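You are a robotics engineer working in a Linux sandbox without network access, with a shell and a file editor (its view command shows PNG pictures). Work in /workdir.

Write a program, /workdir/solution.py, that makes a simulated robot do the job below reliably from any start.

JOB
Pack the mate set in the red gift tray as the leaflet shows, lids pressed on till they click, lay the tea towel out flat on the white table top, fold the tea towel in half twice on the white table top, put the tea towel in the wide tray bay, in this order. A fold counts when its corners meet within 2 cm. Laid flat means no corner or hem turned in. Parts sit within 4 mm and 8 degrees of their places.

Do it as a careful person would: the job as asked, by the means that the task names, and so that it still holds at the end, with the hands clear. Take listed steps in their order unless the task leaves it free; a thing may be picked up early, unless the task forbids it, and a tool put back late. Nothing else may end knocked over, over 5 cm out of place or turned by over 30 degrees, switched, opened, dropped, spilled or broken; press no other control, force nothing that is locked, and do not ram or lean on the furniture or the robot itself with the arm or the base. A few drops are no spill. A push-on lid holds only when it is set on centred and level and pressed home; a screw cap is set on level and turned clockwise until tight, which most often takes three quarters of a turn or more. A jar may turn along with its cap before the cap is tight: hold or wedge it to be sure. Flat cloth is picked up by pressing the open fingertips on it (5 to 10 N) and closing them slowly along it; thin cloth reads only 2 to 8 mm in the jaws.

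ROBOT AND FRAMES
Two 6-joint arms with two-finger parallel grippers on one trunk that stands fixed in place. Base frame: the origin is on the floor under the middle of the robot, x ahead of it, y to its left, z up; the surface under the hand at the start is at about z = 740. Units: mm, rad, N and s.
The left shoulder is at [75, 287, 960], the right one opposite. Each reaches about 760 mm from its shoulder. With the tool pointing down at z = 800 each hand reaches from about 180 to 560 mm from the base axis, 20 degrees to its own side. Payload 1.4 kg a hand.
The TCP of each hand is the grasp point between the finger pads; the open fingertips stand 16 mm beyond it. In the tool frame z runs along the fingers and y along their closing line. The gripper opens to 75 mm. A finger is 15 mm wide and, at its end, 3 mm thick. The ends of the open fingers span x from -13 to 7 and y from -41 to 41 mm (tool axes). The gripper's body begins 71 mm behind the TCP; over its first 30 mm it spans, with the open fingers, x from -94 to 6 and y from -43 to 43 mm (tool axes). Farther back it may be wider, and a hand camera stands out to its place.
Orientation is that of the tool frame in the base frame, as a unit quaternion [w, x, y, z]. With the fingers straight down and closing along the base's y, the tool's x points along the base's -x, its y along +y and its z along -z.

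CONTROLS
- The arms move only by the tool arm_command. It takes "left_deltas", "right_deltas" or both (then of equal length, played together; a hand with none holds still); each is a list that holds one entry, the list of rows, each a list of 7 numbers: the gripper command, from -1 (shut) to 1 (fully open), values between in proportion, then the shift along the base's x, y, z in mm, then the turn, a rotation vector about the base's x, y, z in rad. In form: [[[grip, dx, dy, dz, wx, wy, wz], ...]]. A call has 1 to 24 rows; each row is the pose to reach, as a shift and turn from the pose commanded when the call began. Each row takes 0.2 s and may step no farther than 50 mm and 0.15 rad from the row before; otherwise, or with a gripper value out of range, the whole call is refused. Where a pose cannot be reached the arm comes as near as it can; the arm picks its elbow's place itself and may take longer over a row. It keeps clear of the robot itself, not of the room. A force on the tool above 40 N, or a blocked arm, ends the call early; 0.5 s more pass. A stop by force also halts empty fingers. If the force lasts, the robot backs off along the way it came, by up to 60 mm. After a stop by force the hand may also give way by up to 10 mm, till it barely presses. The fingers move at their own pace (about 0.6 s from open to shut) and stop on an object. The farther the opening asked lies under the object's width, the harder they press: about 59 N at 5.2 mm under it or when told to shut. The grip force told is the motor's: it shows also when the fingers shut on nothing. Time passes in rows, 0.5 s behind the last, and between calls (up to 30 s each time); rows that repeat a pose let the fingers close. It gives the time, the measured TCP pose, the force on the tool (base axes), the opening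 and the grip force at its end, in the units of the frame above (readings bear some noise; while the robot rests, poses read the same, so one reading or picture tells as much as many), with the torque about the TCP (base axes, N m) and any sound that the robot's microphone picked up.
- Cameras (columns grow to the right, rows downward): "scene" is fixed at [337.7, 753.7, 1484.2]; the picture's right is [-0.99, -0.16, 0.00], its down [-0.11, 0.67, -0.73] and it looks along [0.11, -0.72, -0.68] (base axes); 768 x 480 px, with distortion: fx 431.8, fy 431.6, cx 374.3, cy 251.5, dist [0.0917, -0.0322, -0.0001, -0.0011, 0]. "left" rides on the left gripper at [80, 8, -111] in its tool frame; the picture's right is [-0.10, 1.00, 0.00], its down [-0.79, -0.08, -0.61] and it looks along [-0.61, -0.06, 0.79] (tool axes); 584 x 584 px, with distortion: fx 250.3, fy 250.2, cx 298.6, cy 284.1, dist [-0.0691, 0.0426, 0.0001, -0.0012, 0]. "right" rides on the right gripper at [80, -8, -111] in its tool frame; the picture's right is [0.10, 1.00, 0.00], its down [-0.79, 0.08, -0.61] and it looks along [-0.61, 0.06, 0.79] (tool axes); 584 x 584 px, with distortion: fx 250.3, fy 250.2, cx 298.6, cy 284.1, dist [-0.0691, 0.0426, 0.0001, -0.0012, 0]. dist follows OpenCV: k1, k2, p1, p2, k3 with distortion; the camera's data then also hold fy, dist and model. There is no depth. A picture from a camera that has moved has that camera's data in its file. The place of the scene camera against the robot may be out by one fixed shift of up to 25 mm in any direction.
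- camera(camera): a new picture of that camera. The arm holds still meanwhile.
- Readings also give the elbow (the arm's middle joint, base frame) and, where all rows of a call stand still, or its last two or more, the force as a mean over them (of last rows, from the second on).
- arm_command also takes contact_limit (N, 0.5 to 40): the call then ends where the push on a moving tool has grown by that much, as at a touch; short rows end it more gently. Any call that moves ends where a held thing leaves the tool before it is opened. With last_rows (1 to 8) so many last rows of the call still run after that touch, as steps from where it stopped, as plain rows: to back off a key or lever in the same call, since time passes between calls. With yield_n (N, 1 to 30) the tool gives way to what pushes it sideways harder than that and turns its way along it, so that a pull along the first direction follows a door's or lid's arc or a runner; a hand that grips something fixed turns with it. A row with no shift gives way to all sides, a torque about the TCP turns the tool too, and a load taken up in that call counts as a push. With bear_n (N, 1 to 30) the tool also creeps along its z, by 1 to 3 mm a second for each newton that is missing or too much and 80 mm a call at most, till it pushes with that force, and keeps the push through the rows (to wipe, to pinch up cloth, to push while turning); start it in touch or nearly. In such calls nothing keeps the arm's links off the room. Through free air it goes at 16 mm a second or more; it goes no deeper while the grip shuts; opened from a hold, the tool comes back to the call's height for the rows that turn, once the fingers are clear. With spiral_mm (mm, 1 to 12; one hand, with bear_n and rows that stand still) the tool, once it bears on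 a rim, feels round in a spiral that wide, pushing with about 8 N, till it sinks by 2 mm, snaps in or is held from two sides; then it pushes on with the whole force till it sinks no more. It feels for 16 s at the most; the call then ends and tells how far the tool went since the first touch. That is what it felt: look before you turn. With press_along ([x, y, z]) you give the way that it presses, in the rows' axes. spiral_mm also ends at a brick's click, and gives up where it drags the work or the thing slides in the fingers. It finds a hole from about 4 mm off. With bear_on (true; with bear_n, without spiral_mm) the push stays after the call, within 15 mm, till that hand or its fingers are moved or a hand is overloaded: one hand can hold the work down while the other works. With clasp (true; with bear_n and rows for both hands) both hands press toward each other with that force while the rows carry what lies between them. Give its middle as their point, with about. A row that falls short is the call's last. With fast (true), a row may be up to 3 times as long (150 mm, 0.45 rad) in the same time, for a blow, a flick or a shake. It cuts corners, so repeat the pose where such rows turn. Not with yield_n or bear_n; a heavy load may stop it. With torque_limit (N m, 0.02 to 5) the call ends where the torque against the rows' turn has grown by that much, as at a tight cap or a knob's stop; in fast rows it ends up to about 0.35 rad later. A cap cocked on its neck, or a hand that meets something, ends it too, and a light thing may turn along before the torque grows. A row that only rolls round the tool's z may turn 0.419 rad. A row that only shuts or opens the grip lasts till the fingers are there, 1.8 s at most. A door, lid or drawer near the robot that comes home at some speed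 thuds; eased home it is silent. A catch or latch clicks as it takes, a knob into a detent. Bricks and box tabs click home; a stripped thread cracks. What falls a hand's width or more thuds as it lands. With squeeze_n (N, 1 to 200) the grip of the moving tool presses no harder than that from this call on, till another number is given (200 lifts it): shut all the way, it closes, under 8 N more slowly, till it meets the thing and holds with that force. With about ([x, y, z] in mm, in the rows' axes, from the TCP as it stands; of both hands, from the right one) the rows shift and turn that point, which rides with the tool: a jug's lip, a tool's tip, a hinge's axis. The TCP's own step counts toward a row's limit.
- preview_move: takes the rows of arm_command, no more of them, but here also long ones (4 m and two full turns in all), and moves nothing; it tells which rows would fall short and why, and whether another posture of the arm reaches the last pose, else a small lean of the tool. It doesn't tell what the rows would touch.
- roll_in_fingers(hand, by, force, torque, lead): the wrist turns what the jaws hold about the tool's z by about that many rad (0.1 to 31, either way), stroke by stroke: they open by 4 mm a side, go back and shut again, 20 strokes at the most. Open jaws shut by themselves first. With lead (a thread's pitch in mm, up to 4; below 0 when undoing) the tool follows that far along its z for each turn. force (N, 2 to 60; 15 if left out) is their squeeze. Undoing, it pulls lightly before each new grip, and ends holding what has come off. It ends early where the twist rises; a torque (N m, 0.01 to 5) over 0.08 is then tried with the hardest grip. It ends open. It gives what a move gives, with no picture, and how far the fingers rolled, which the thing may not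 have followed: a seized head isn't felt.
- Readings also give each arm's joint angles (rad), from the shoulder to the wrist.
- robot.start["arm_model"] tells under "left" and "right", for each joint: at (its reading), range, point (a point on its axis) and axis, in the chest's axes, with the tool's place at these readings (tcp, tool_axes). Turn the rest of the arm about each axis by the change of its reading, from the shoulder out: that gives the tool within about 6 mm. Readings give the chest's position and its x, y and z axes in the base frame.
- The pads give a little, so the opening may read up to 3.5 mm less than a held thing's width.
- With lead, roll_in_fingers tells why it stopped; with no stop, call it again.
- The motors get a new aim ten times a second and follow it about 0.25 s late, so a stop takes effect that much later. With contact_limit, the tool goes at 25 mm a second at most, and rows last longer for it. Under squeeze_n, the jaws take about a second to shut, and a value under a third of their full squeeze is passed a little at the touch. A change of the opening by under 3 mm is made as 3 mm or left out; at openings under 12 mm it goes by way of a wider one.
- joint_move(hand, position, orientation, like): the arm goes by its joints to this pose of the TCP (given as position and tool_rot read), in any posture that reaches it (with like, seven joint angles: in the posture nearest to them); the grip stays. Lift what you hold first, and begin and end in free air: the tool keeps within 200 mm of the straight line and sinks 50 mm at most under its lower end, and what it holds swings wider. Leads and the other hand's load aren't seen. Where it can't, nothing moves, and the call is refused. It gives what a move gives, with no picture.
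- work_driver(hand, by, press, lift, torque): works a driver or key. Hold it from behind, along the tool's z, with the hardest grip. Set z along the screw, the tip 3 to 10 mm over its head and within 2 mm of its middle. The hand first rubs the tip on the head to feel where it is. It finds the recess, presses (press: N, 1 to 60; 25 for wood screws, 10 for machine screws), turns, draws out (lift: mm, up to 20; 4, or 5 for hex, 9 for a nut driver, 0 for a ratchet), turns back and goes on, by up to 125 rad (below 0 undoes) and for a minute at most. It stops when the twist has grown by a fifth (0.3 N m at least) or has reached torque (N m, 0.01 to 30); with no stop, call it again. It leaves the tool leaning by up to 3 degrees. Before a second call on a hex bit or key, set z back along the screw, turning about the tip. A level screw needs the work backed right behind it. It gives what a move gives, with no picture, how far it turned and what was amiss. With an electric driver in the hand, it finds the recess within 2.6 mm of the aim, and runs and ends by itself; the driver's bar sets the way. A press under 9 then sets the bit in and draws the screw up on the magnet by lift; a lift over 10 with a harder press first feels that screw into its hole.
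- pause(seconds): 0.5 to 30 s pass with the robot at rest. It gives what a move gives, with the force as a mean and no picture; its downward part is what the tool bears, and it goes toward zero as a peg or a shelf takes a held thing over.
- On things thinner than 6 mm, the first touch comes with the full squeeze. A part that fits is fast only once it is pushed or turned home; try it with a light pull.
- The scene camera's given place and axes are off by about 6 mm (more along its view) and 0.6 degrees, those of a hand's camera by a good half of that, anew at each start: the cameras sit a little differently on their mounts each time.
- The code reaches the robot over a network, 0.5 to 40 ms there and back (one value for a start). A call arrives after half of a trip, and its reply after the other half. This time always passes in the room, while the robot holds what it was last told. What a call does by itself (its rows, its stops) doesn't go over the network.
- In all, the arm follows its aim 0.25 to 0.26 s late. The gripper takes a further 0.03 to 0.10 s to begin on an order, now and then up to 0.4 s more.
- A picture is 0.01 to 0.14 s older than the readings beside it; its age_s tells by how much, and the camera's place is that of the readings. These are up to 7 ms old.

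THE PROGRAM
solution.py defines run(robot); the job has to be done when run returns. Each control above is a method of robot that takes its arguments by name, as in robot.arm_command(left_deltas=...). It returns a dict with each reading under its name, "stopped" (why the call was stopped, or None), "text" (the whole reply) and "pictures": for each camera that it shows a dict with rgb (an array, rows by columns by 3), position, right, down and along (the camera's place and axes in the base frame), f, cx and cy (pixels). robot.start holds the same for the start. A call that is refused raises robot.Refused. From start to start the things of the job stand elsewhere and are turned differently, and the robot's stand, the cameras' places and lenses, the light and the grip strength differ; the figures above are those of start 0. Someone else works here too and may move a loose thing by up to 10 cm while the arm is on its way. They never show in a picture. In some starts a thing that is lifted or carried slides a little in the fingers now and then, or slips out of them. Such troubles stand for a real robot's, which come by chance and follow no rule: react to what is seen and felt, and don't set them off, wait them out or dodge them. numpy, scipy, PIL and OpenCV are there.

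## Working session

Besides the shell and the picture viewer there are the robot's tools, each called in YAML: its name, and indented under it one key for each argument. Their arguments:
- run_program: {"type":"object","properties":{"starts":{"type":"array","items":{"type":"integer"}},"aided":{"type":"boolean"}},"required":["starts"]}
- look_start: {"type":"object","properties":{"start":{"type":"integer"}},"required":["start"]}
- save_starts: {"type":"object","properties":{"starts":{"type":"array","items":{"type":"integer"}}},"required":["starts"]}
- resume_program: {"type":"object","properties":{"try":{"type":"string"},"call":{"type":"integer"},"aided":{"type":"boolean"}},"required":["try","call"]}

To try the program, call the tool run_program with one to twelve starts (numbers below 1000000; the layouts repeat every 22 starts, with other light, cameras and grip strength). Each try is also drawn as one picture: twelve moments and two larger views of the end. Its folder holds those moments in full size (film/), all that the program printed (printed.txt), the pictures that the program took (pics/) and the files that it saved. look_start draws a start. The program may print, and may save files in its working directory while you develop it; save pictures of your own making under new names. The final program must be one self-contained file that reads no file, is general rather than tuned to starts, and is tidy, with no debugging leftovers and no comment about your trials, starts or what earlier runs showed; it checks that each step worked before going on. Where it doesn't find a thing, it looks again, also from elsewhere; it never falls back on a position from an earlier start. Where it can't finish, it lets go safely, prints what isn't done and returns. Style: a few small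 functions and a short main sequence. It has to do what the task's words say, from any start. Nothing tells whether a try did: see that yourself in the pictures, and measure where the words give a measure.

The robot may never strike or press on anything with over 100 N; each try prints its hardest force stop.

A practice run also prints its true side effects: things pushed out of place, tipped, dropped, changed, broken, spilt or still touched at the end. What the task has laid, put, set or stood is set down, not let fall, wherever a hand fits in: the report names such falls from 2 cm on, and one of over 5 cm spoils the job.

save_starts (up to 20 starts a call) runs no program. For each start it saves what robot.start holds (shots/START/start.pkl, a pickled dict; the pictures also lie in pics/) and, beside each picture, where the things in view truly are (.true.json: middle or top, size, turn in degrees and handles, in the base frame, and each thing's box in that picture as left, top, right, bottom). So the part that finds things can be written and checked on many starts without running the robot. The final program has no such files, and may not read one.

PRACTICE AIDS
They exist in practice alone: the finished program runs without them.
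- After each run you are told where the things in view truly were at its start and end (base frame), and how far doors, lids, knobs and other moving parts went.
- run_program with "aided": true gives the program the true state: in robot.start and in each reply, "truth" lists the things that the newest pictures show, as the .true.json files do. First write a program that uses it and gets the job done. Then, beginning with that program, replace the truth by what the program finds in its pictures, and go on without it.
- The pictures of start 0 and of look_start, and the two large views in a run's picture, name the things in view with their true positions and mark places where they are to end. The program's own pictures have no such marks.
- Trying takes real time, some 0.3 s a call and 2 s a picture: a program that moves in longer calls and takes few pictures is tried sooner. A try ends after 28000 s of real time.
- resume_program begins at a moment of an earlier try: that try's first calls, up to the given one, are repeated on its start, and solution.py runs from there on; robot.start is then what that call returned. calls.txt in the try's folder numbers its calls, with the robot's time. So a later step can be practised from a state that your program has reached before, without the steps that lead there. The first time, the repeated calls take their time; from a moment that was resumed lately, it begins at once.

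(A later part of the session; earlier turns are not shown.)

```bash
cd /workdir; cat src/parts.py src/pack.py src/x4.py
```

```text
# ---------------------------------------------------------------- the mate set

BOARD_TOP = TABLE + 6
RADIUS = 27.5
HEIGHTS = {"tin": 85.0, "cup": 79.0, "lid": 16.0}
LABEL_EDGES = np.array([2.4, 11.3, 16.7, 74.6])
CUP_PROFILE = np.array([[1.0, 6, 14, 24, 36, 50, 62, 72], [22.3, 24.3, 26.2, 26.5, 26.7, 26.5, 24.1, 24.4]])
CUP_RIM = np.array([73.9, 23.8, 78.9, 20.2])
TINTS = {"green": (-1, 1, 0), "pink": (0, -2, 2), "orange": (0.5, 0.5, -1), "cup": (-1.2, 0.8, -1)}


def paint(view, colour):
    """How much each pixel looks like this colour of the set, from 0 to 1."""
    red, yellow = view.r - view.g, view.g - view.b
    if colour == "green":
        return ramp(-red, 0.0, 0.45) * ramp(yellow, 0, 0.2)
    if colour == "pink":
        return ramp(-yellow - 0.25 * red, -0.01, 0.13) * ramp(red, 0.1, 0.3)
    if colour == "cup":
        return ramp(-view.g, 0.95, 1.25) * ramp(yellow, 0.05, 0.3) * ramp(red, 0.1, 0.3) * ramp(-view.r, 0.5, 0.8)
    return ramp(red, 0.28, 0.48) * ramp(yellow, 0.05, 0.3) * np.maximum(ramp(view.r, -0.9, -0.5), ramp(yellow, 0.8, 1.1))


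def flanks(heights, radii, eye):
    """Where the silhouette of a turned shape touches it: the angle from the eye's side, and both curves."""
    off = np.arccos(np.clip((radii - np.gradient(radii, heights) * (heights - eye[2])) / length(eye[:2]), -1, 1))
    angles = np.arctan2(eye[1], eye[0]) + np.array([off, -off])
    right, left = np.dstack([radii * np.cos(angles), radii * np.sin(angles), [heights] * 2])
    return np.degrees(off), [right, left[::-1]]


def part_outline(kind, colour):
    def outline(view, eye):
        layer, front = view.tint(TINTS[colour]), heading(eye)

        def arc(height, radius, half, middle=front):
            return circle(height * UP, radius, middle - half, middle + half, 16)

        if kind == "tin":
            off, curves = flanks(np.linspace(20, 70, 14), np.full(14, RADIUS), eye)
            curves += [arc(height, RADIUS, 0.85 * off[0])[::(-1) ** k] for k, height in enumerate(LABEL_EDGES)]
        elif kind == "lid":
            off = np.degrees(np.arccos(min(1, RADIUS / length(eye[:2]))))
            curves = [arc(-1.2, 27.7, off), *(arc(15.6, 27.2, 90 - off / 2, front + side * (90 + off / 2)) for side in (1, -1))]
            layer = view.tint((2, -2, 0)) if colour == "orange" else layer
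            return [(points, layer) for points in curves] + [(arc(15.6, 27.2, 0.8 * off), view.g)]
        else:
            heights = np.linspace(1, 70, 24)
            radii = CubicSpline(*CUP_PROFILE)(heights)
            off, curves = flanks(heights, radii, eye)
            curves += [arc(heights[0], radii[0], off[0]), arc(*CUP_RIM[:2], 55)[::-1]]
            return [(points, layer) for points in curves] + [(circle(CUP_RIM[2] * UP, CUP_RIM[3]), -view.g)]
        return [(points, layer) for points in curves]

    return outline


def spot(view, kind, colour, near, reach):
    """The pose of an upright part that stands within reach of a point, or None."""
    steps = np.arange(-reach, reach + 1, 4.0)
    spots = at(near, BOARD_TOP) + np.stack(np.meshgrid(steps, steps, [0]), -1).reshape(-1, 3)
    front = unit((view.eye[0] - spots) * [1, 1, 0])
    axes = np.stack([front, np.cross(UP, front), 0 * front + UP], 1)
    if kind == "lid":
        inside = np.vstack([circle(16 * UP, 20, 0, 315, 8), circle(6 * UP, 26, -40, 40, 3), [[0, 0, 16]]])
        outside = np.vstack([circle(16 * UP, 38, 90, 270, 7), circle(0 * UP, 38, -60, 60, 5)])
    else:
        inside = np.vstack([circle(height * UP, 24, -55, 55, 3) for height in (9, 25, 58, 68)])
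        outside = [[0, y, z] for y in (-38, 38) for z in (20, 40, 60)] + [[42, -15, 0], [42, 15, 0], [-40, 0, 90]]
    layer = (paint(view, colour) - 0.3) * view.free
    score = [sample(layer, view.project(spots[:, None] + np.array(points) @ axes)).mean(1) for points in (inside, outside)]
    score, peaks = score[0] - score[1], []
    while len(peaks) < 3 and score.max() > 0.3:
        apart = length(spots - spots[score.argmax()])
        peaks.append(spots[(score > score.max() - 0.08) & (apart < 25)].mean(0))
        score[apart < 40] = 0
    middle, pose, share = HEIGHTS[kind] / 2 * UP, None, 0
    for lean in [np.zeros(3), *circle(0, 0.18, 0, 300, 6)]:
        for peak in peaks:
            if share < 0.8:
                guess = peak + middle - turn(lean) @ middle, turn(lean)
                found = settle(view, kind, colour, guess, [10, 10, 1.5, 4, 4, 0])
                if found[1] > share and found[0][1][2, 2] > 0.95 and abs(found[0][0][2] - BOARD_TOP) < 12:
                    pose, share = found
    SCORE[:] = len(peaks), share  #D
    return pose if share > 0.5 else None


def settle(view, kind, colour, guess, spread):
    """The best fit of a part near a guess of its pose, and the share of its outline that was found."""
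    scale = 1000 / length(guess[0] - view.eye[0])
    return max((fit([view], part_outline(kind, colour), guess, spread, [*np.round(scale * np.array(first)), 3, 2])
                for first in ([1], [2, 1], [3.5, 2, 1])), key=lambda found: found[1])


def grounds(view):
    """How much each pixel looks like the board, and like the tray rather than its red gleam on steel."""
    red = cv2.morphologyEx(view.r - view.g, cv2.MORPH_OPEN, np.ones((5, 5)))
    return ramp(view.g - view.b, 0.05, 0.45), ramp(red, 0.25, 1.1)


def straw_outline(view, eye):
    """The straw lies along its x, with the bulb at the positive end."""
    across, layer = unit(np.cross(eye, [1, 0, 0])) * np.sign(eye[2]), -np.maximum(*grounds(view))
    angles = np.radians(np.linspace(-125, 125, 22))[:, None]
    bulb = [66.5, 0, 0] + 11 * np.cos(angles) * [1, 0, 0] + 6.7 * np.sin(angles) * across
    return [(line([-74, 0, 0], [52, 0, 0], 24)[::side] - side * 3.6 * across, layer) for side in (1, -1)] + [(bulb, layer)]


def spot_straw(view, near, reach):
    """The pose of the straw if it lies within reach of a point and at about that height, or None."""
    steps = np.arange(-reach - 100, reach + 101, 2.0)
    spots = np.stack(np.meshgrid(steps, steps, [0], indexing="ij"), -1)[:, :, 0]
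    layers = [np.float32(sample((0.4 - layer) * view.free, view.project(near + spots))) for layer in grounds(view)]
    inner, best = spots[reach // 2:-(reach // 2), reach // 2:-(reach // 2)], []
    for yaw in np.radians(np.arange(0, 360, 3)):
        x, y = np.moveaxis((inner @ about(2, yaw))[..., :2], 2, 0)
        beyond = np.minimum(np.hypot(np.maximum(np.abs(x) - 74, 0), y) - 3.5, np.hypot(np.maximum(np.abs(x - 66) - 4, 0), y) - 7)
        inside, *sides = (np.float32(mask / mask.sum()) for mask in (beyond < 0, *((np.abs(beyond - 5) < 3) & (side * y > 0) for side in (1, -1))))
        for layer in layers:
            score = np.minimum(*(cv2.matchTemplate(layer, inside - side, cv2.TM_CCORR) for side in sides))
            best.append((score.max(), yaw, steps[50 + np.array(np.unravel_index(score.argmax(), score.shape))]))
    best.sort(key=lambda entry: -entry[0])
    fits = [(*fit([view], straw_outline, (near + at(shift, 0), about(2, yaw + flip * np.pi)), [6, 6, 0.3, 0, 0.3, 4]), flip)
            for _, yaw, shift in best[:2] for flip in (0, 1)]
    pose, share, _ = max(fits, key=lambda found: found[1] - 0.1 * found[2])
    SCORE[:] = round(float(best[0][0]), 2), round(float(share), 2)  #D
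    return pose if share > (0.3 if reach < 100 else 0.5) and best[0][0] > 0.25 else None


# ---------------------------------------------------------------- packing the set

PARTS = [(kind, colour) for kind in ("tin", "lid") for colour in ("green", "pink", "orange")] + [("cup", "cup")]
PAD = np.array([-3.0, 0.0, 10.0])
GRIP_HEIGHTS = {"tin": 56, "cup": 47, "lid": 11}
SEAT_HEIGHTS = {"tin": TRAY_FLOOR, "cup": TRAY_FLOOR, "lid": TRAY_FLOOR + 78}
STRAW_SEAT = np.array([-90.0, -122.6, 29.0]), about(2, np.pi / 2)
STRAW_GRIP = np.array([-3.0, 0, 8]), np.diag([1.0, -1, -1])
SURVEY_LOOKS = [(130, 90, 230, -10, 32), (130, -100, 230, 10, 32), (90, 0, 290, 0, 25), (150, 190, 230, -20, 35),
                (150, -200, 230, 20, 35), (-40, -20, 280, 0, 8)]


class Bench:
    """What is known about the tray and the parts of the set."""

    def __init__(self, arm, tray):
        self.arm, self.tray, self.poses, self.packed = arm, tray, {}, []

    def tops(self, *left_out):
        return np.reshape([placed(pose, HEIGHTS[key[0]] * UP) for key, pose in self.poses.items() if key not in left_out], (-1, 3))

    def seat(self, key, tray=None):
        return joined(tray or self.tray, (at(RINGS[key[1]], SEAT_HEIGHTS[key[0]]), np.eye(3)))

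    def look_for(self, view, keys):
        """Notes where these parts are now, as far as the picture shows them. Returns those that it shows."""
        seen = {key: spot(view, *key, *((self.poses[key][0], 130) if key in self.poses else (self.tray[0] + [200, 0, 0], 380)))
                for key in keys}
        say('look_for', {k: p and p[0] for k, p in seen.items()})  #D
        seen = {key: pose for key, pose in seen.items() if pose}
        self.poses.update(seen)
        return list(seen)

    def survey(self, keys):
        """Looks from one place after another until these parts are found."""
        for key in keys:
            self.poses.pop(key, None)
        for *offset, yaw, tilt in SURVEY_LOOKS:
            if missing := [key for key in keys if key not in self.poses]:
                self.look_for(look_from(self.arm, placed(self.tray, offset), yaw, tilt), missing)

    def tray_in(self, view):
        """The tray's pose as this picture shows it; looks from higher up if the tray has been moved."""
        for key, pose in self.poses.items():
            view.hide(placed(pose, np.vstack([circle(z * UP, RADIUS + 2.5) for z in (20 * (key in self.packed), HEIGHTS[key[0]] + 2)])))
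        pose, share = max((fit([view], tray_outline, self.tray, [8, 8, 3, 1, 1, 2], reaches) for reaches in ((10, 5, 3, 2), (24, 12, 6, 3, 2))),
                          key=lambda found: found[1])
        say('tray_in', pose[0], np.degrees(turn_vector(pose[1])), round(share, 2))  #D
        if share < 0.4:
            return None
        self.place_tray(pose)
        return pose

    def place_tray(self, pose):
        self.tray = at(pose[0], TABLE), about(2, np.radians(heading(pose[1][:, 0])))
        self.poses.update({key: self.seat(key) for key in self.packed})

    def find_tray_again(self):
        rise(self.arm, 930)
        for *offset, yaw, tilt in TRAY_LOOKS[self.arm.name]:
            if pose := find_tray(look_from(self.arm, self.tray[0] + offset + 40 * UP, yaw, tilt), self.tray[0], 0.45):
                return self.place_tray(pose)
        raise Trouble("the tray is not to be seen")


def clearance(pose, tops):
    """How far the hand and its camera's view stay from the table, the robot and parts with these tops."""
    centres = placed(pose, HAND_BALLS[:, :3])
    offsets = centres[:, None] - tops
    apart = np.hypot(np.maximum(length(offsets[..., :2]) - RADIUS, 0), np.maximum(offsets[..., 2], 0))
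    return min(off_base(pose), (np.c_[apart, centres[:, 2] - TABLE + 8].min(1) - HAND_BALLS[:, 3]).min())


def handiest(arm, poses, tops):
    """Of these poses of the hand, the least awkward one that is in reach and clear of the other parts."""
    def cost(pose):
        joints = np.degrees(arm.joints(*pose))
        lean = np.degrees(np.arccos(-pose[1][2, 2]))
        return lean + 0.15 * abs(joints[5]) + 0.2 * abs(joints[4]) + 4 * max(0, 12 - clearance(pose, tops))

    poses = [(p, f) for p, f in poses if arm.reaches(p, f, 0.07) and arm.reaches(p + 50 * UP, f)]
    if not poses:
        raise Trouble(f"it is out of the {arm.name} hand's reach")
    return min(poses, key=cost)


def rise(arm, height):
    if arm.point[2] < height - 5:
        move(arm, at(arm.point, height), within=20)


def cross_to(arm, goal, tops, hanging):
    """Takes the hand, and what hangs that far below it, over the parts that stand in its way."""
    way = line(arm.point, goal[0], 20)
    in_way = length(way[:, None, :2] - tops[:, :2]).min(0) < 90
    height = max(max([TABLE + 36, *tops[in_way, 2]]) + 14 + hanging, goal[0][2])
    return travel({arm: [(at(arm.point, max(height, arm.point[2])), arm.frame), (at(goal[0], height), goal[1]), goal]})


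def grip_on(point, frame):
    return point - frame @ PAD, frame


def come_over(bench, key):
    """Brings the open hand over a part, following it if it is moved. Returns the frame for the grip, or None."""
    arm, kind = bench.arm, key[0]
    for _ in range(5):
        before = bench.poses[key]
        point = placed(before, GRIP_HEIGHTS[kind] * UP)
        frames = [facing(arm.bearing(point) + yaw, tilt) for yaw in range(-60, 61, 10) for tilt in range(0, 56, 3)]
        hand, frame = handiest(arm, [grip_on(point, frame) for frame in frames], bench.tops(key))
        hover = at(hand, before[0][2] + HEIGHTS[kind] + 45) + 20 * unit(at(frame[:, 0], 0))
        cross_to(arm, (hover, frame), bench.tops(), 20)
        TAG[0] = 'hover ' + ' '.join(key)  #D
        if key not in bench.look_for(View(arm), [other for other in bench.poses if other == key or other[0] != "lid" and other not in bench.packed]):
            return None
        if length(bench.poses[key][0] - before[0]) < 15:
            return frame
    return None


def take(bench, key):
    """Grips a part. Returns its pose in the hand, or None."""
    arm, kind = bench.arm, key[0]
    arm.gap = 72
    if (frame := come_over(bench, key)) is None:
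        return None
    for above in (HEIGHTS[kind] - GRIP_HEIGHTS[kind] + 16, 0):
        before = bench.poses[key]
        move(arm, *grip_on(placed(before, GRIP_HEIGHTS[kind] * UP) + above * UP, frame), step=15, within=4)
        TAG[0] = 'at ' + ' '.join(key)  #D
        if bench.look_for(View(arm), [key]) and length(bench.poses[key][0] - before[0]) > 15:
            return None
    move(arm, *grip_on(placed(bench.poses[key], GRIP_HEIGHTS[kind] * UP), frame), within=4)
    fingers({arm: 0}, rows=4)
    if not holds(arm):
        return None
    held = joined(undone(arm.pose()), bench.poses[key])
    held = held[0] - [0, placed(held, GRIP_HEIGHTS[kind] * UP)[1], 0], held[1]
    TAG[0] = 'shut ' + ' '.join(key)  #D
    return in_hand(View(arm), key, held, 0.55)


def holds(arm):
    return 44 < arm.opening < 60


def in_hand(view, key, held, least):
    """The pose of a held part in the hand: as the picture shows it if it does, else as it was."""
    pose, share = settle(view, *key, joined(view.hand, held), [3, 3, 2, 2, 2, 0] if key[0] == "tin" else [2, 2, 1, 1, 1, 0])
    seen = joined(undone(view.hand), pose)
    say('in_hand', seen[0], seen[0] - held[0], np.degrees(turn_vector(seen[1] @ held[1].T)), round(share, 2))  #D
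    return seen if share > least else held


def way_in(kind, seat, forward_way):
    """Poses and pushes that lead a part into its seat. A tin goes in tipped, its leading edge first."""
    if kind == "lid":
        return [((placed(seat, z * UP), seat[1]), push) for z, push in
                ((14, 0), (11, 0), (8, 0), (6, 1), (4, 3), (2, 6), (1, 10), (1, 15), (1, 20), (0, 24), (0, 28), (0, 28), (0, 28))]
    if kind == "cup":
        return [((placed(seat, z * UP), seat[1]), push) for z, push in zip(np.linspace(28, -1, 12), np.linspace(0, 3, 12))]
    steps = [(-4.5, 27, 10, 0), (-4.5, 18, 10, 0), (2, 15.5, 10, 1), (2, 12, 0, 2), (0, -1, 0, 3), (0, -1, 0, 3)]
    way = []
    for ahead, height, tip, push in [steps[0], *np.vstack([line(*pair, 5)[1:] for pair in zip(steps, steps[1:])])][:-2]:
        tipped = turn(np.cross(UP, forward_way) * np.radians(tip))
        way.append(((placed(seat, height * UP) + (RADIUS + ahead) * forward_way - tipped @ forward_way * RADIUS, tipped @ seat[1]), push))
    return way


def put_in(bench, key, held):
    """Carries a held part to its seat and puts it in. Tells whether it went home."""
    arm, kind = bench.arm, key[0]
    tops, seat = bench.tops(key, ("tin", key[1])), bench.seat(key)
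    spun = [joined((seat[0], about(2, np.radians(spin))), undone(held)) for spin in range(0, 360, 8)]
    spin = seat[1].T @ handiest(arm, spun, tops)[1] @ held[1]

    def rows_for(tray):
        seat = joined(bench.seat(key, tray), (np.zeros(3), spin))
        way = way_in(kind, seat, -unit(at(joined(seat, undone(held))[1][:, 0], 0)))
        return [joined(pose, undone(held)) for pose, _ in way], [push for _, push in way]

    for attempt in range(5):
        point, frame = rows_for(bench.tray)[0][0]
        if length((point - arm.point)[:2]) > 25:
            cross_to(arm, (point + 14 * UP, frame), bench.tops(key), arm.point[2] - joined(arm.pose(), held)[0][2] + 4)
        else:
            move(arm, at(arm.point, point[2] + 8), step=15)
        for look in range(5):
            if not holds(arm):
                return False
            TAG[0] = 'over ' + ' '.join(key)  #D
            view = View(arm)
            held = in_hand(view, key, held, 0.6 if kind == "tin" else 0.8)
            bench.poses[key] = joined(view.hand, held)
            if not (tray := bench.tray_in(view)):
                bench.find_tray_again()
                break
            rows, pushes = rows_for(tray)
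            miss = placed(rows[0], held[0]) - bench.poses[key][0]
            say('miss', miss, true_miss(key))  #D
            if look == 4 or length(miss[:2]) < 2 and abs(miss[2]) < 6:
                reply = play({arm: rows}, pushes=pushes)
                short = joined(arm.pose(), held)[0][2] - bench.seat(key, tray)[0][2]
                say('short', short)  #D
                ease(arm)
                if "snap" in reply["text"] if kind == "lid" else short < 5 and holds(arm):
                    return True
                break
            move(arm, *rows[0], step=10, within=20)
    return False


def let_go(arm, gap):
    fingers({arm: gap})
    move(arm, arm.point + 55 * UP, step=20, within=20)


def pack_part(bench, key):
    arm = bench.arm
    for _ in range(5):
        if key not in bench.poses:
            bench.survey([key])
        if key in bench.poses and (held := take(bench, key)) and put_in(bench, key, held):
            TAG[0] = 'in ' + ' '.join(key); View(arm); say('true', true_miss(key))  #D
            let_go(arm, 68)
            TAG[0] = 'done ' + ' '.join(key); View(arm); say('DONE', key, true_miss(key))  #D
            bench.packed.append(key)
            bench.poses[key] = bench.seat(key)
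            return
        if holds(arm) and arm.gap < 40:
            raise Trouble(f"the {key[1]} {key[0]} does not go home")
        let_go(arm, 72)
        bench.poses.pop(key, None)
    raise Trouble(f"the {key[1]} {key[0]} could not be picked up")


def rolled(bench, straw, held):
    """The handiest pose of the hand that holds the straw so; the straw may roll about its own axis."""
    poses = [joined((straw[0], straw[1] @ about(0, np.radians(roll))), undone(held)) for roll in range(-40, 41, 2)]
    return handiest(bench.arm, poses, bench.tops())


def find_straw(bench):
    for *offset, yaw, tilt in SURVEY_LOOKS[1:] + SURVEY_LOOKS[:1]:
        view = look_from(bench.arm, placed(bench.tray, offset), yaw, tilt)
        for height in (30, 9):
            if straw := spot_straw(view, placed(bench.tray, [130, -40, height]), 300):
                return straw
    raise Trouble("the straw is not to be seen")


def take_straw(bench, straw):
    """Grips the straw. Returns its pose in the hand, or None."""
    arm = bench.arm
    arm.gap = 36
    for above in (55, 22):
        point, frame = rolled(bench, straw, STRAW_GRIP)
        cross_to(arm, (point + above * UP, frame), bench.tops(), 20)
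        TAG[0] = 'hover straw'  #D
        before, straw = straw, spot_straw(View(arm), straw[0], 60)
        say('straw', straw and straw[0], SCORE)  #D
        if not straw or above < 30 and length(straw[0] - before[0]) > 15:
            return None
    move(arm, *rolled(bench, straw, STRAW_GRIP), step=10, within=3)
    fingers({arm: 0}, rows=4)
    held = joined(undone(arm.pose()), straw)
    return (held[0] * [1, 0, 1], STRAW_GRIP[1]) if arm.opening > 3 else None


def lay_straw(bench, held):
    """Lays the held straw in the clips."""
    arm = bench.arm
    point, frame = rolled(bench, joined(bench.tray, STRAW_SEAT), held)
    cross_to(arm, (point + 22 * UP, frame), bench.tops(), 25)
    for look in range(5):
        if arm.opening < 3:
            return
        TAG[0] = 'over straw'  #D
        view = View(arm)
        straw, share = fit([view], straw_outline, joined(view.hand, held), [4, 0.5, 1.5, 0, 2, 0.5], (10, 4, 2))
        held = joined(undone(view.hand), straw) if share > 0.3 else held
        view.hide(placed(straw, np.vstack([circle([x, 0, 0], 8) for x in (-75, 72)])))
        if not (tray := bench.tray_in(view)):
            bench.find_tray_again()
            return lay_straw(bench, held)
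        point, frame = rolled(bench, joined(tray, STRAW_SEAT), held)
        say('miss', point - arm.point, held[0], share, true_miss('straw'))  #D
        if look and length((point - arm.point)[:2]) < 1.5:
            break
        move(arm, point + 11 * UP, frame, step=10, within=20)
    play({arm: [(point + z * UP, frame) for z in (8, 5, 2, 0, -2, -2)]}, pushes=0)
    ease(arm)


def pack_straw(bench):
    arm, straw = bench.arm, None
    for _ in range(5):
        if held := take_straw(bench, straw or find_straw(bench)):
            lay_straw(bench, held)
        let_go(arm, 30)
        TAG[0] = 'done straw'  #D
        view = View(arm)
        straw = spot_straw(view, placed(bench.tray, STRAW_SEAT[0]), 40)
        seat = joined(bench.tray_in(view) or bench.tray, STRAW_SEAT)
        say('DONE straw', straw and placed(undone(seat), straw[0]), SCORE, true_miss('straw'))  #D
        if straw and length((straw[0] - seat[0])[:2]) < 2.6 and straw[1][:, 0] @ seat[1][:, 0] > 0.997:
            return
    raise Trouble("the straw does not lie in its clips")


def pack_set(bench):
    bench.survey(PARTS)
    for key in PARTS:
        pack_part(bench, key)
    pack_straw(bench)


def main(robot):
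    L, R = Arm(robot, 'left'), Arm(robot, 'right')
    TAG[0] = 'cal'
    bench = Bench(R, calibrate(R))
    move(L, [330, 250, 1020], facing(0, 10))
    TAG[0] = 'survey'
    pack_set(bench)
    TAG[0] = 'end'
    look_from(R, bench.tray[0] + [-50, -60, 240], 0, 0)
    TAG[0] = 'leaflet'
    look_from(R, np.array([500, -100, 960.]), 15, 65)
    look_from(R, np.array([540, -60, 930.]), 15, 60)
```

```bash
cd /workdir/dev; cat q5.py; echo -------; cat q6.py; echo ------; cat q8.py; echo -----; cat c1.py; echo ----; cat dry8.py; echo ----; cat fake.py; echo ---; cat m4.py; cat ed.py
```

```text
import pickle,numpy as np,cv2,sys
from mont import mont
np.set_printoptions(precision=2,suppress=True,linewidth=200)
D=pickle.load(open('ear.pkl','rb'))
D=[d for d in D if d['dist']<520 and d['free'][20:100,20:100].mean()>.98 and d['hem']]
def score(d,W=3.5):
    r,g,b=np.moveaxis(np.log(d['rgb']+.02),2,0)
    green=(2*g-r-b>.42)
    st=np.argwhere(green[58:76])[:,1];y0=int(np.percentile(st,3))-1
    x0=int(np.percentile(np.argwhere(green[40:80,y0+20:y0+45])[:,0],3))+40-19 if green[40:80,y0+20:y0+45].any() else 40
    L=g+W*((r+g)/2-b)
    table=np.median(np.r_[L[x0-14:x0-6,y0-12:y0+25].ravel(),L[x0-14:x0+14,y0-14:y0-6].ravel()])
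    white=np.percentile(L[98:110,y0+4:y0+30],70)
    t=(L-table)/(white-table)
    return np.clip(t[x0+3:x0+11,y0+4:y0+12],-.2,1).mean(),white-table,x0,y0
m=np.array([d['off'][:2].sum()/2**.5 for d in D])
for W in (2,3.5,6,10):
    s=np.array([score(d,W)[:2] for d in D])
    print(W,len(D),'open',np.percentile(s[m<14,0],[1,3,10,25,50]),'tuck',(m>28).sum(),np.percentile(s[m>28,0],[50,75,90,97]),'contrast',np.percentile(s[:,1],[1,10,50]))
s=np.array([score(d,6)[0] for d in D]);ims=[];labs=[]
order=np.argsort(s);order=order[(s[order]>.05)&(s[order]<.62)]
print(len(order),(s<=.05).sum())
for i in order[np.linspace(0,len(order)-1,60).astype(int)]:
    d=D[i];im=np.clip((d['rgb'][15:100,15:100,::-1]-.5)*300,0,255).astype(np.uint8);im=cv2.resize(im,None,fx=2,fy=2,interpolation=cv2.INTER_CUBIC)
    _,_,x0,y0=score(d);cv2.rectangle(im,(2*(y0+4-15),2*(x0+3-15)),(2*(y0+12-15),2*(x0+11-15)),(0,0,255))
    ims.append(im);labs.append(f"{s[i]:.2f} m{m[i]:.0f}")
mont(ims,'/workdir/v/a.png',12,140,labs)
-------
"""collects rectified stack patches"""
from c1 import *
S=load('core','vision','tray','towel','hands')
out=[]
for run in sorted(map(os.path.basename,glob.glob('/workdir/runs/04[3-9]_*'))):
    try:L=data(run)
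    except Exception as ex:continue
    first={}
    for i,e in enumerate(L):
        if e['tag'] in('T slide','T fold2 done'):first.setdefault(e['tag'],i)
        if e['tag']=='T aim' and 'T fold2 done' not in first:first['T aim']=i
    for tag,i in first.items():
        e=L[i]
        if not th(e,'tea towel'):continue
        S.FITS.clear();S.SCORE.clear();v=replay(S,e);c=np.array(th(e,'tea towel')['own_corners'])+e['d']
        ys=np.argsort(c[:,1]);K=ys[2:] if tag=='T slide' else ys[:2] if tag=='T aim' else ys
        g=c[K].mean(0) if len(K)==2 else c[ys[0]]
        pose=S.corner_near(S.corners_in(v,True),g,70)
        ok=bool(pose)
        if not ok:pose=(S.at(g,742),S.about(2,np.radians(-90)) if tag=='T slide' else S.about(2,np.radians(90))@S.about(0,np.pi))
        x,y=np.meshgrid(np.arange(-60,290.),np.arange(-50,230.),indexing='ij');P=S.placed(pose,np.dstack([x,y,0*x]));uv=v.project(P)
        out.append(dict(run=run,i=i,tag=tag,ok=ok,K=K,pose=pose,c=S.placed(S.undone(pose),c),z=c[:,2]-741,score=list(S.SCORE),
              rgb=np.float16(np.dstack([S.sample(v.rgb[...,j],uv) for j in range(3)])),free=S.sample(v.free,uv,0)))
pickle.dump(out,open('stack.pkl','wb'));print(len(out),sum(o['ok'] for o in out))
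------
import pickle,numpy as np,cv2,sys
np.set_printoptions(precision=1,suppress=True,linewidth=200)
D=pickle.load(open('stack.pkl','rb'))
for d in D:
    if not d['ok'] or d['tag'] not in sys.argv[1]:continue
    r,g,b=np.moveaxis(np.log(np.float32(d['rgb'])+.02),2,0)
    green=(2*g-r-b>.42)&(g-r>-.03)&(g-b>.12)&(g>-1.9)&(d['free']>0)
    ys=np.argwhere(green[45:125])[:,1]-50;lo,hi=np.percentile(ys,[.4,99.6])
    L=g+6*((r+g)/2-b)
    prof=L[:80,50+12:50+40].mean(1);table=np.median(prof[15:30]);white=np.percentile(L[120:135,60:120],60)
    t=np.clip((prof-table)/(white-table),0,1)
    sil=-(np.clip((t[25:66]-.25)/.3,0,1).sum()-6)
    K=d['K'];c=d['c'][K];z=d['z'][K]
    if len(K)==2:
        top=[k for k in range(2) if K[k] in((0,1) if d['run'] not in('048_start31','049_start42') else (2,3))][0]
        off=c[1-top]-c[top]
        print(d['run'],d['tag'][2],'true low-top',off[:2],f'| sil {sil:5.1f} far {lo:5.1f} crease {hi:5.1f} len {hi-lo:5.1f}',z)
    else:print(d['run'],(c-c[3])[:3,:2].round().astype(int).tolist(),f'| sil {sil:5.1f} far {lo:5.1f} crease {hi:5.1f} len {hi-lo:5.1f}',z)
-----
from off import *
import re,os
S=load('core','vision','tray')
np.set_printoptions(precision=2)
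def frame(run):
    t=open(glob.glob(f'/workdir/runs/{run}')[0]+'/log.txt').read();m=re.search(r'^cal \[([^\]]*)\]',t,re.M)
    if not m:return frame(max(r for r in map(os.path.basename,glob.glob('/workdir/runs/*_'+run.split('_')[1])) if r<run))
    return np.array(m.group(1).split(),float)
N={'green yerba tin':('tin','green'),'pink sugar tin':('tin','pink'),'orange coffee tin':('tin','orange'),'wooden mate cup':('cup','cup'),'green tin lid':('lid','green'),'pink tin lid':('lid','pink'),'orange tin lid':('lid','orange')}
def data(run):
    L=log(run);est=frame(run);t0=next(th(e,'red gift tray') for e in L if th(e,'red gift tray'))['centre']
    for e in L:e['d']=est-S.at(t0,740)
    return L
if __name__=='__main__':
  C={};im=np.full((600,900,3),255,np.uint8)
  for s in(0,3,7,12):
    for e in data(f'008_start{s}')[8:]:
        if not e['tag'].startswith(('survey','hover','near','up','done')):continue
        v=replay(S,e)
        for t in e['truth']:
            if t['name'] in N and t['tilt']<12:
                c=t['centre']+e['d'];u=S.unit(S.at(v.eye[0]-c,0));k=N[t['name']]
                P=c+np.array([u*27+[0,0,z] for z in(-15,15,20)]) if k[0]!='lid' else S.circle(c+[0,0,8],12,count=6)
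                if v.shows(P).all():
                    uv=v.project(P);C.setdefault(k,[]).append([np.median(S.sample(l,uv)) for l in(v.r-v.g,v.g-v.b,v.r)])
            if t['name']=='mate set board':
                P=np.array([t['centre']+e['d']+[-72,y,-12] for y in(-190,-30,60,130)])
                if v.shows(P).all():C.setdefault(('board',),[]).append([np.median(S.sample(l,v.project(P))) for l in(v.r-v.g,v.g-v.b,v.r)])
        sub=(v.free>0)&(np.random.rand(584,584)<.004)
        for a,b,c in zip((v.r-v.g)[sub],(v.g-v.b)[sub],v.raw[sub]):cv2.circle(im,(int(450+a*250),int(430-b*200)),1,tuple(int(x) for x in c[::-1]),-1)
  for k,c in C.items():print(k,len(c),np.percentile(c,[8,50,92],axis=0).T.round(2).tolist())
  for a in np.arange(-1.5,2.1,.5):cv2.line(im,(int(450+a*250),0),(int(450+a*250),600),(200,200,200));cv2.line(im,(0,int(430-a*200)),(900,int(430-a*200)),(200,200,200))
  cv2.imwrite('../v/a.png',im)
----
from fake import *
G['BENCH'].append(b)
for te,side,tx in ((-178,'hems',360),(-78,'crease',310)):
    b.tray_edge=te;b.right_edge=max(te+50,-70);b.tray=np.array([tx,te-212,740.]),np.eye(3)
    G['V'].update(lays=2,cheat=True,side=side,aside=18);G['TAG'][0]='T'
    R.towel=(at([208,b.right_edge+10],742),about(2,np.pi/2)@about(0,np.pi));R.size=(460,345)
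    four=G['spread'](b,False);print([f[0] for f in four],R.t)
    c,t,g=G['overview'](b)
    y=G['take_diagonal'](b,[],g);print(y.values(),R.t);print(G['lay_out'](b,{b.left:0,b.right:0},'near'),G['take_free_corner'](b),R.t);G['release']([b.left,b.right])
    old=G['stretch']
    def stretch(*a):
        r=old(*a);y=r[b.right];R.towel=(at([430,y-29],742),about(2,np.pi/2));R.size=(460,172)
        return {b.right:y,b.left:y+402}
    G['stretch']=stretch;G['table_edge']=lambda *a:te+705
    t=G['first_fold'](b,four);print([f[0] for f in t],R.t);G['stretch']=old
    o=G['shove']
    def shove(*a,**k):
        m=o(*a,**k);R.towel=G['joined'](m,R.towel);return m
    G['shove']=shove
    c=G['second_fold'](b,t);print(c[0],R.t);R.size=(230,172)
    h=G['take_packet'](b,c);print(h[0]);e=G['lay_on_rim'](b,h);print(e[0],R.t)
    R.towel=G['joined'](e,(np.array([0,-86,0.]),np.eye(3)))
    G['draw_into_bay'](b,e);G['shove']=o
----
"""a crude stand-in robot for dry runs of the towel code"""
import sys,pickle,numpy as np,cv2,os
from scipy.spatial.transform import Rotation as Ro
os.chdir('/tmp')
G={};exec(compile(open('/workdir/solution.py').read(),'solution.py','exec'),G)
at,toward,about=G['at'],G['toward'],G['about']
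class Fake:
    class Refused(Exception):pass
    def __init__(s):
        s.start=pickle.load(open('/workdir/shots/0/start.pkl','rb'));s.st={k:v for k,v in s.start.items()};s.t=0;s.calls=0
        s.mount={n:G['joined'](G['undone'](s.pose(n)),G['camera_pose'](s.start['pictures'][n])) for n in('left','right')}
        s.towel=(at([208,-70],742),about(2,np.pi/2)@about(0,np.pi));s.size=(460,345);s.rays={}
    def pose(s,n):
        w,x,y,z=s.st[n+'_tool_rot'];return np.array(s.st[n+'_position'],float),Ro.from_quat([x,y,z,w]).as_matrix()
    def reply(s):
        s.calls+=1;c=[G['placed'](s.towel,p).tolist() for p in([0,0,0],[460,0,0],[460,345,0],[0,345,0])]
        return dict(s.st,time_s=s.t,stopped=None,text='',truth=[dict(name='tea towel',own_corners=c,lies_open=1,centre=[0,0,0],top_z=745),dict(name='red gift tray',centre=[360,-390,757])])
    def arm_command(s,**k):
        for n in('left','right'):
            if n+'_deltas' in k:
                rows=np.array(k[n+'_deltas'][0]);assert 1<=len(rows)<=24 and np.isfinite(rows).all()
                p,f=s.pose(n);r=rows[-1];x,y,z,w=Ro.from_matrix(G['turn'](r[4:])@f).as_quat()
                s.st[n+'_position']=p+r[1:4];s.st[n+'_tool_rot']=[w,x,y,z];s.st[n+'_opening']=max(2,(r[0]+1)*37.5);s.st[n+'_grasp_force']=50*(r[0]<-.9)
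        s.t+=.5+.2*len(rows);return s.reply()
    def camera(s,camera):
        P=dict(s.start['pictures'][camera])
        if camera!='scene':
            p,f=G['joined'](s.pose(camera),s.mount[camera]);P.update(position=p,right=f[:,0],down=f[:,1],along=f[:,2])
            if camera not in s.rays:
                uv=np.stack(np.meshgrid(np.arange(584.),np.arange(584.)),-1).reshape(-1,1,2)
                s.rays[camera]=np.c_[cv2.undistortPoints(uv,np.array([[P['f'],0,P['cx']],[0,P['fy'],P['cy']],[0,0,1]]),np.array(P['dist'],float))[:,0],np.ones(len(uv))]
            d=s.rays[camera]@f.T;g=p+d*(742-p[2])/np.minimum(d[:,2:],-.01);x,y,_=G['placed'](G['undone'](s.towel),g).T
            on=(x>0)&(x<s.size[0])&(y>0)&(y<s.size[1]);e=np.minimum(x,460-x)
            gr=((e>18.6)&(e<34.6))|((e>46)&(e<53))|((e>80)&((((x-101.5+32.125)%64.25-32.125)/8.2)**2+(((y-48+41.5)%83-41.5)/15.8)**2<1))
            im=np.full((len(g),3),185,np.uint8);im[on]=200;im[on&gr]=(50,120,70);P['rgb']=im.reshape(584,584,3)
        return dict(s.reply(),pictures={camera:P})
R=Fake();G['ROBOT'].append(R) if 'ROBOT' in G else 0
class B:pass
b=B();b.left,b.right=G['Arm'](R,'left'),G['Arm'](R,'right');b.tray=np.array([360.,-390,740]),np.eye(3);b.tray_edge=-178;b.right_edge=-70;b.d=np.zeros(3)
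---
"""m4.py cols width run,run,.. tag,tag,.."""
import sys
from show import *
cols,w=int(sys.argv[1]),int(sys.argv[2]);ims=[];labs=[]
for run in sys.argv[3].split(','):
    L=pics(run.replace('_','_start'))
    for tag in sys.argv[4].split(','):
        cam=None
        if '/' in tag:tag,cam=tag.split('/')
        I=[i for i,e in enumerate(L) if e['tag'].replace('T ','').startswith(tag) and (e['cam']!='scene')!=(cam=='s') and (cam in(None,'s') or e['cam'][0]==cam)]
        if not I:ims.append(ims[-1]*0 if ims else __import__('numpy').zeros((400,584,3),'uint8'));labs.append('');continue
        e=L[I[-1]];im=e['pic']['rgb'][...,::-1]
        ims.append(im[:400] if e['cam']!='scene' else im);labs.append(f"{run.split('_')[-1]}:{I[-1]} {e['cam'][0]} {e['tag']}")
mont(ims,'/workdir/v/a.png',cols,w,labs)
import re,os
os.chdir('/workdir/src')
def sub(path, old, new, n=1):
    s=open(path).read(); assert s.count(old)>=1,(path,old[:60]); open(path,'w').write(s.replace(old,new) if n==0 else s.replace(old,new,n))
def fn(path, name, new):
    s=open(path).read(); m=re.search(rf'^def {name}\(.*?\n(?=\n\n\S|\Z)', s, re.S|re.M); assert m,name
    open(path,'w').write(s[:m.start()]+new.lstrip('\n')+s[m.end()+(0 if new else 2):])
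```

```bash
cd /workdir; for s in 40 38 44; do echo == $s; awk '/^  t[0-9]/{t=$1} /^(RESULT|FLAT|STATE|shove|held)/{print t, substr($0,1,170)}' runs/049_start$s/log.txt; done
```

```text
== 40
t26.8 RESULT variant {'lays': 3, 'cheat': True, 'aside': 0, 'side': 'hems', 'heap': True}
t38.0 STATE 0 (array([-310., -482., -224., -240., -301., -261.]), array([741., 741., 750., 741.]), 0.19, 821.0) []
t41.1 RESULT plan far -8.0 True
t54.9 held [(9.0, 48.7)]
t81.6 held [(2.3, 8.8)]
t110.7 held [(2.6, 15.3)]
t126.2 RESULT lay near 382
t145.3 STATE 1 (array([ 10.,   9., -15.,   1.,  -4.,   6.]), array([741., 743., 741., 748.]), 0.97, 752.0) ['near']
t145.3 FLAT 1 False
t168.9 held [(2.5, 16.4)]
t187.5 held [(1.7, 57.1)]
t203.8 RESULT hems [456, 453] [451, 469]
t206.2 RESULT laid 397 03:[-11,-20,16] 12:[-3,35,2] 32:[19,467,0] max 467
t223.3 RESULT fold1 done 03:[-11,-20,16] 12:[-3,35,2] 32:[19,467,0] max 467
t227.5 RESULT end [370.9 394.2 742. ] -92 width 169 prior [368. 403.] -90
t227.5 RESULT edge 703.5562102038691 way 149 03:[-9,4,0] 12:[-1,4,4] 32:[23,474,0] max 478
t234.1 shove [  0. 149.   0.] 0 miss [ 1.1  0.1 -2.4] 0
t238.9 RESULT end [372.3 523.5 742. ] -93 width 170 prior [371.8 543.3] -92
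t238.9 RESULT edge 703.5562102038691 way 20 03:[-7,3,2] 12:[-1,4,4] 32:[28,473,0] max 476
t244.0 shove [ 0.  19.7  0. ] 0 miss [-2.3  0.1 -2.6] 0
t248.8 RESULT end [371.4 538.5 742. ] -93 width 170 prior [369.9 543.3] -93
t248.8 RESULT edge 703.5562102038691 way 5 03:[-7,3,1] 12:[-2,4,4] 32:[28,473,0] max 476
t251.4 RESULT end [351.6  64.  742. ] 87 width 169 prior [368.1 101.9] 90
t252.5 RESULT end [352.4  62.9 742. ] 87 width 168 prior [351.6  64. ] 87
t261.4 RESULT held 2.3 35 10
t268.9 RESULT low 03:[0,-7,5] 12:[-2,4,4] 32:[-12,45,34] max 58
t270.9 RESULT laid2 03:[-1,-6,3] 12:[-2,4,5] 32:[-1,19,12] max 22
t277.2 RESULT end [357.   71.6 742. ] 90 width 175 prior [352.4  62.9] 87
t277.2 RESULT fold2 done 03:[-4,-10,-3] 12:[-2,4,5] 32:[0,19,11] max 22 763.0
t286.3 shove [ -8.2 235.4   0. ] 92.8629144630168 miss [-2.   1.1 -0.5] 0
t291.7 RESULT end [431.4 373.1 742. ] 158 width 174 prior [460.1 418.9] -180
t291.7 RESULT turned 61 03:[8,-7,-3] 12:[-5,0,5] 32:[-18,8,12] max 23
t297.2 shove [ 0.  61.4  0. ] 0 miss [-0.8 -4.  -0.6] 0
t298.3 shove [ 0.  61.4  0. ] 0 miss [ 0.6  1.1 -0.9] 0
t303.4 RESULT end [425.7 424.9 742. ] 154 width 176 prior [432.1 436.1] 158
t303.4 RESULT turned 7 03:[7,-8,-4] 12:[-5,0,5] 32:[-17,9,12] max 23
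t308.2 shove [0.  6.5 0. ] 0 miss [-2.3 -1.  -0.4] 0
t313.3 RESULT end [424.  427.1 742. ] 154 width 176 prior [423.4 430.1] 154
t313.3 RESULT turned 4 03:[7,-8,-4] 12:[-5,0,5] 32:[-17,9,12] max 23
t323.1 RESULT held 4.9 35 40
t335.2 RESULT carried 03:[-2,5,-16] 12:[-24,-21,-11] 32:[-11,-35,23] max 43
t340.6 RESULT on rim 03:[6,-8,-8] 12:[6,7,4] 32:[-3,15,16] max 22
t350.2 RESULT end None
t350.2 RESULT bay [  0.6 -87.3] 0 03:[4,-7,-8] 12:[6,7,4] 32:[-1,13,17] max 21 800.0
t355.9 shove [  0.6 -87.3   0. ] 0.0 miss [-0.6  3.4  0.3] 0
t360.7 RESULT end None
t360.7 RESULT bay [ 0.6 -3.4] 0 03:[5,-8,-5] 12:[7,6,4] 32:[-2,13,12] max 18 803.0
t360.7 RESULT place [[111, 17, 8], [115, 18, 5], [108, 12, 1], [106, 25, 13]] [-9.1 31.  18. ]
== 38
t26.8 RESULT variant {'lays': 3, 'cheat': True, 'aside': 0, 'side': 'crease', 'heap': True}
t37.9 STATE 0 (array([-298., -488., -227., -231., -292., -266.]), array([741., 741., 741., 741.]), 0.18, 815.0) []
t41.0 RESULT plan far -8.0 True
t61.1 held [(3.6, 8.2)]
t90.7 held [(2.9, 14.7)]
t122.7 held [(2.5, 55.9)]
t140.4 RESULT lay near 381
t158.9 STATE 1 (array([  1., -17., -16., -27., -30., -27.]), array([741., 743., 741., 741.]), 0.93, 757.0) ['near']
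t162.2 RESULT plan far 2.0 True
t181.4 held [(2.5, 12.3)]
t194.7 held [(1.8, 55.1)]
t209.2 RESULT lay far 387
t228.7 STATE 2 (array([ 12.,   9., -17.,   2.,  -6.,   4.]), array([741., 741., 745., 741.]), 0.98, 757.0) ['near', 'far']
t228.7 FLAT 2 True
t249.9 held [(2.5, 12.3)]
t272.7 held [(2.9, 10.3)]
t289.2 RESULT hems [459, 431] [459, 451]
t291.4 RESULT laid 389 03:[-5,-31,13] 12:[-2,26,2] 32:[-12,469,6] max 469
t308.3 RESULT fold1 done 03:[-5,-31,13] 12:[-2,26,2] 32:[-12,469,6] max 469
t312.5 RESULT end [349.6 404.5 742. ] -90 width 170 prior [344.1 402.7] -86
t312.5 RESULT edge 703.0389604423638 way 145 03:[3,-16,1] 12:[-1,1,2] 32:[-14,472,1] max 472
t319.0 shove [  0. 145.   0.] 0 miss [-0.8 -1.2 -0.4] 0
t323.8 RESULT end [350.3 541.7 742. ] -92 width 171 prior [348.4 548.3] -90
t323.8 RESULT edge 703.0389604423638 way 8 03:[2,-15,2] 12:[-1,1,2] 32:[2,476,0] max 476
t328.6 shove [0.  7.7 0. ] 0 miss [-1.1 -0.  -0.8] 0
t333.4 RESULT end [348.9 548.9 742. ] -92 width 170 prior [348.8 549.4] -91
t333.4 RESULT edge 703.0389604423638 way 1 03:[3,-13,3] 12:[-1,1,2] 32:[2,475,-2] max 475
t336.2 RESULT end [358.   74.8 742. ] 90 width 161 prior [375.2  85.5] 94
t337.2 RESULT end [353.  74. 742.] 90 width 170 prior [358.   74.8] 90
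t347.0 RESULT held 2.5 35 10
t354.5 RESULT low 03:[8,-5,-4] 12:[-1,1,2] 32:[-17,32,37] max 52
t356.5 RESULT laid2 03:[8,-2,-2] 12:[-1,1,2] 32:[-5,9,15] max 18
t362.7 RESULT end [356.8  79.2 742. ] 92 width 176 prior [353.  74.] 90
t362.7 RESULT fold2 done 03:[4,-3,-2] 12:[0,1,2] 32:[0,10,6] max 12 757.0
t371.4 shove [ -3.1 230.5   0. ] -89.96754203103481 miss [-2.1 -1.7  1.1] 0
t376.9 RESULT end [225.5 402.  742. ] 9 width 177 prior [225.1 419. ] 0
t376.9 RESULT turned 53 03:[-3,-4,-1] 12:[1,0,2] 32:[10,1,6] max 12
t382.0 shove [ 0.  53.2  0. ] 0 miss [-1.3 -3.1  0.7] 0
t386.5 RESULT end [224.4 448.1 742. ] 9 width 177 prior [224.1 452.1] 9
t386.5 RESULT turned 7 03:[-3,-3,-1] 12:[1,1,2] 32:[10,1,6] max 12
t391.1 shove [0.  6.8 0. ] 0 miss [-1.  -0.9  0.3] 0
t395.7 RESULT end [224.8 450.1 742. ] 9 width 176 prior [223.5 453.8] 9
t395.7 RESULT turned 5 03:[-3,-4,-1] 12:[0,1,2] 32:[9,1,6] max 11
t407.6 RESULT held 55.4 35 4
== 44
t26.6 RESULT variant {'lays': 3, 'cheat': True, 'aside': 0, 'side': 'hems', 'heap': True}
t37.6 STATE 0 (array([-298., -484., -233., -240., -300., -270.]), array([741., 741., 749., 741.]), 0.17, 822.0) []
t40.6 RESULT plan far -8.0 True
t62.9 held [(2.8, 59.4)]
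t84.7 held [(2.5, 59.2)]
t117.0 held [(2.8, 8.6)]
t134.7 RESULT lay near 378
t153.3 STATE 1 (array([  5.,  10., -18.,   3., -26., -13.]), array([741., 741., 741., 741.]), 0.96, 756.0) ['near']
t153.3 FLAT 1 True
t170.4 held [(2.1, 58.7)]
t184.3 held [(1.8, 58.9)]
t201.8 RESULT hems [450, 442] [454, 453]
t204.8 RESULT laid 395 03:[-3,-23,12] 12:[-5,35,2] 32:[6,471,0] max 471
t221.7 RESULT fold1 done 03:[-3,-23,12] 12:[-5,35,2] 32:[6,471,0] max 471
t226.0 RESULT end [371.9 414.6 742. ] -94 width 168 prior [356.3 404.2] -89
t226.0 RESULT edge 700.8604299983724 way 128 03:[2,2,6] 12:[-4,2,2] 32:[14,475,0] max 477
t232.1 shove [  0. 128.   0.] 0 miss [-2.5 -4.  -2. ] 0
t233.2 shove [  0. 128.   0.] 0 miss [-0.8 -2.  -1.8] 0
t238.0 RESULT end [371.9 536.5 742. ] -95 width 169 prior [370.7 540.6] -93
t238.0 RESULT edge 700.8604299983724 way 6 03:[2,2,5] 12:[-3,2,2] 32:[22,472,0] max 475
t242.9 shove [0.  6.1 0. ] 0 miss [-2.2  1.6 -2. ] 0
t247.8 RESULT end [371.4 541.3 742. ] -95 width 169 prior [369.6 544.1] -95
t247.8 RESULT edge 700.8604299983724 way 1 03:[2,2,6] 12:[-3,2,2] 32:[21,472,-1] max 475
t250.6 RESULT end [351.3  68.4 742. ] 86 width 170 prior [363.4  68. ] 91
t251.6 RESULT end [351.4  66.6 742. ] 86 width 171 prior [351.3  68.4] 86
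t261.4 RESULT held 2.3 35 7
t268.9 RESULT low 03:[3,-11,-5] 12:[-4,2,2] 32:[-15,33,36] max 51
t270.9 RESULT laid2 03:[5,-6,0] 12:[-4,2,2] 32:[-7,11,10] max 16
t277.0 RESULT end [354.   71.5 742. ] 89 width 173 prior [351.4  66.6] 86
t277.0 RESULT fold2 done 03:[1,-7,-3] 12:[-4,2,2] 32:[-4,12,8] max 15 760.0
t286.1 shove [ -9.1 231.2   0. ] 93.80068221782231 miss [-0.9  3.5 -1.1] 0
t287.2 shove [ -9.1 231.2   0. ] 93.80068221782231 miss [ 1.  -2.8 -1.3] 0
t292.6 RESULT end [422.1 346.3 742. ] 147 width 175 prior [463.2 413.2] -180
t292.6 RESULT turned 79 03:[7,-3,-4] 12:[-3,-2,2] 32:[-12,8,8] max 16
t298.2 shove [ 0.  78.8  0. ] 0 miss [-0.4 -2.5 -0.8] 0
t303.2 RESULT end [410.7 407.4 742. ] 141 width 176 prior [421.6 422.2] 147
t303.2 RESULT turned 14 03:[7,-4,-4] 12:[-3,-1,2] 32:[-11,11,8] max 17
t308.1 shove [ 0.  14.3  0. ] 0 miss [-0.4 -0.2 -1.1] 0
t313.1 RESULT end [407.4 418.7 742. ] 140 width 177 prior [410.3 421.6] 141
t313.1 RESULT turned 3 03:[6,-5,-4] 12:[-3,-1,2] 32:[-10,13,8] max 18
t323.8 RESULT held 53.8 35 40
```

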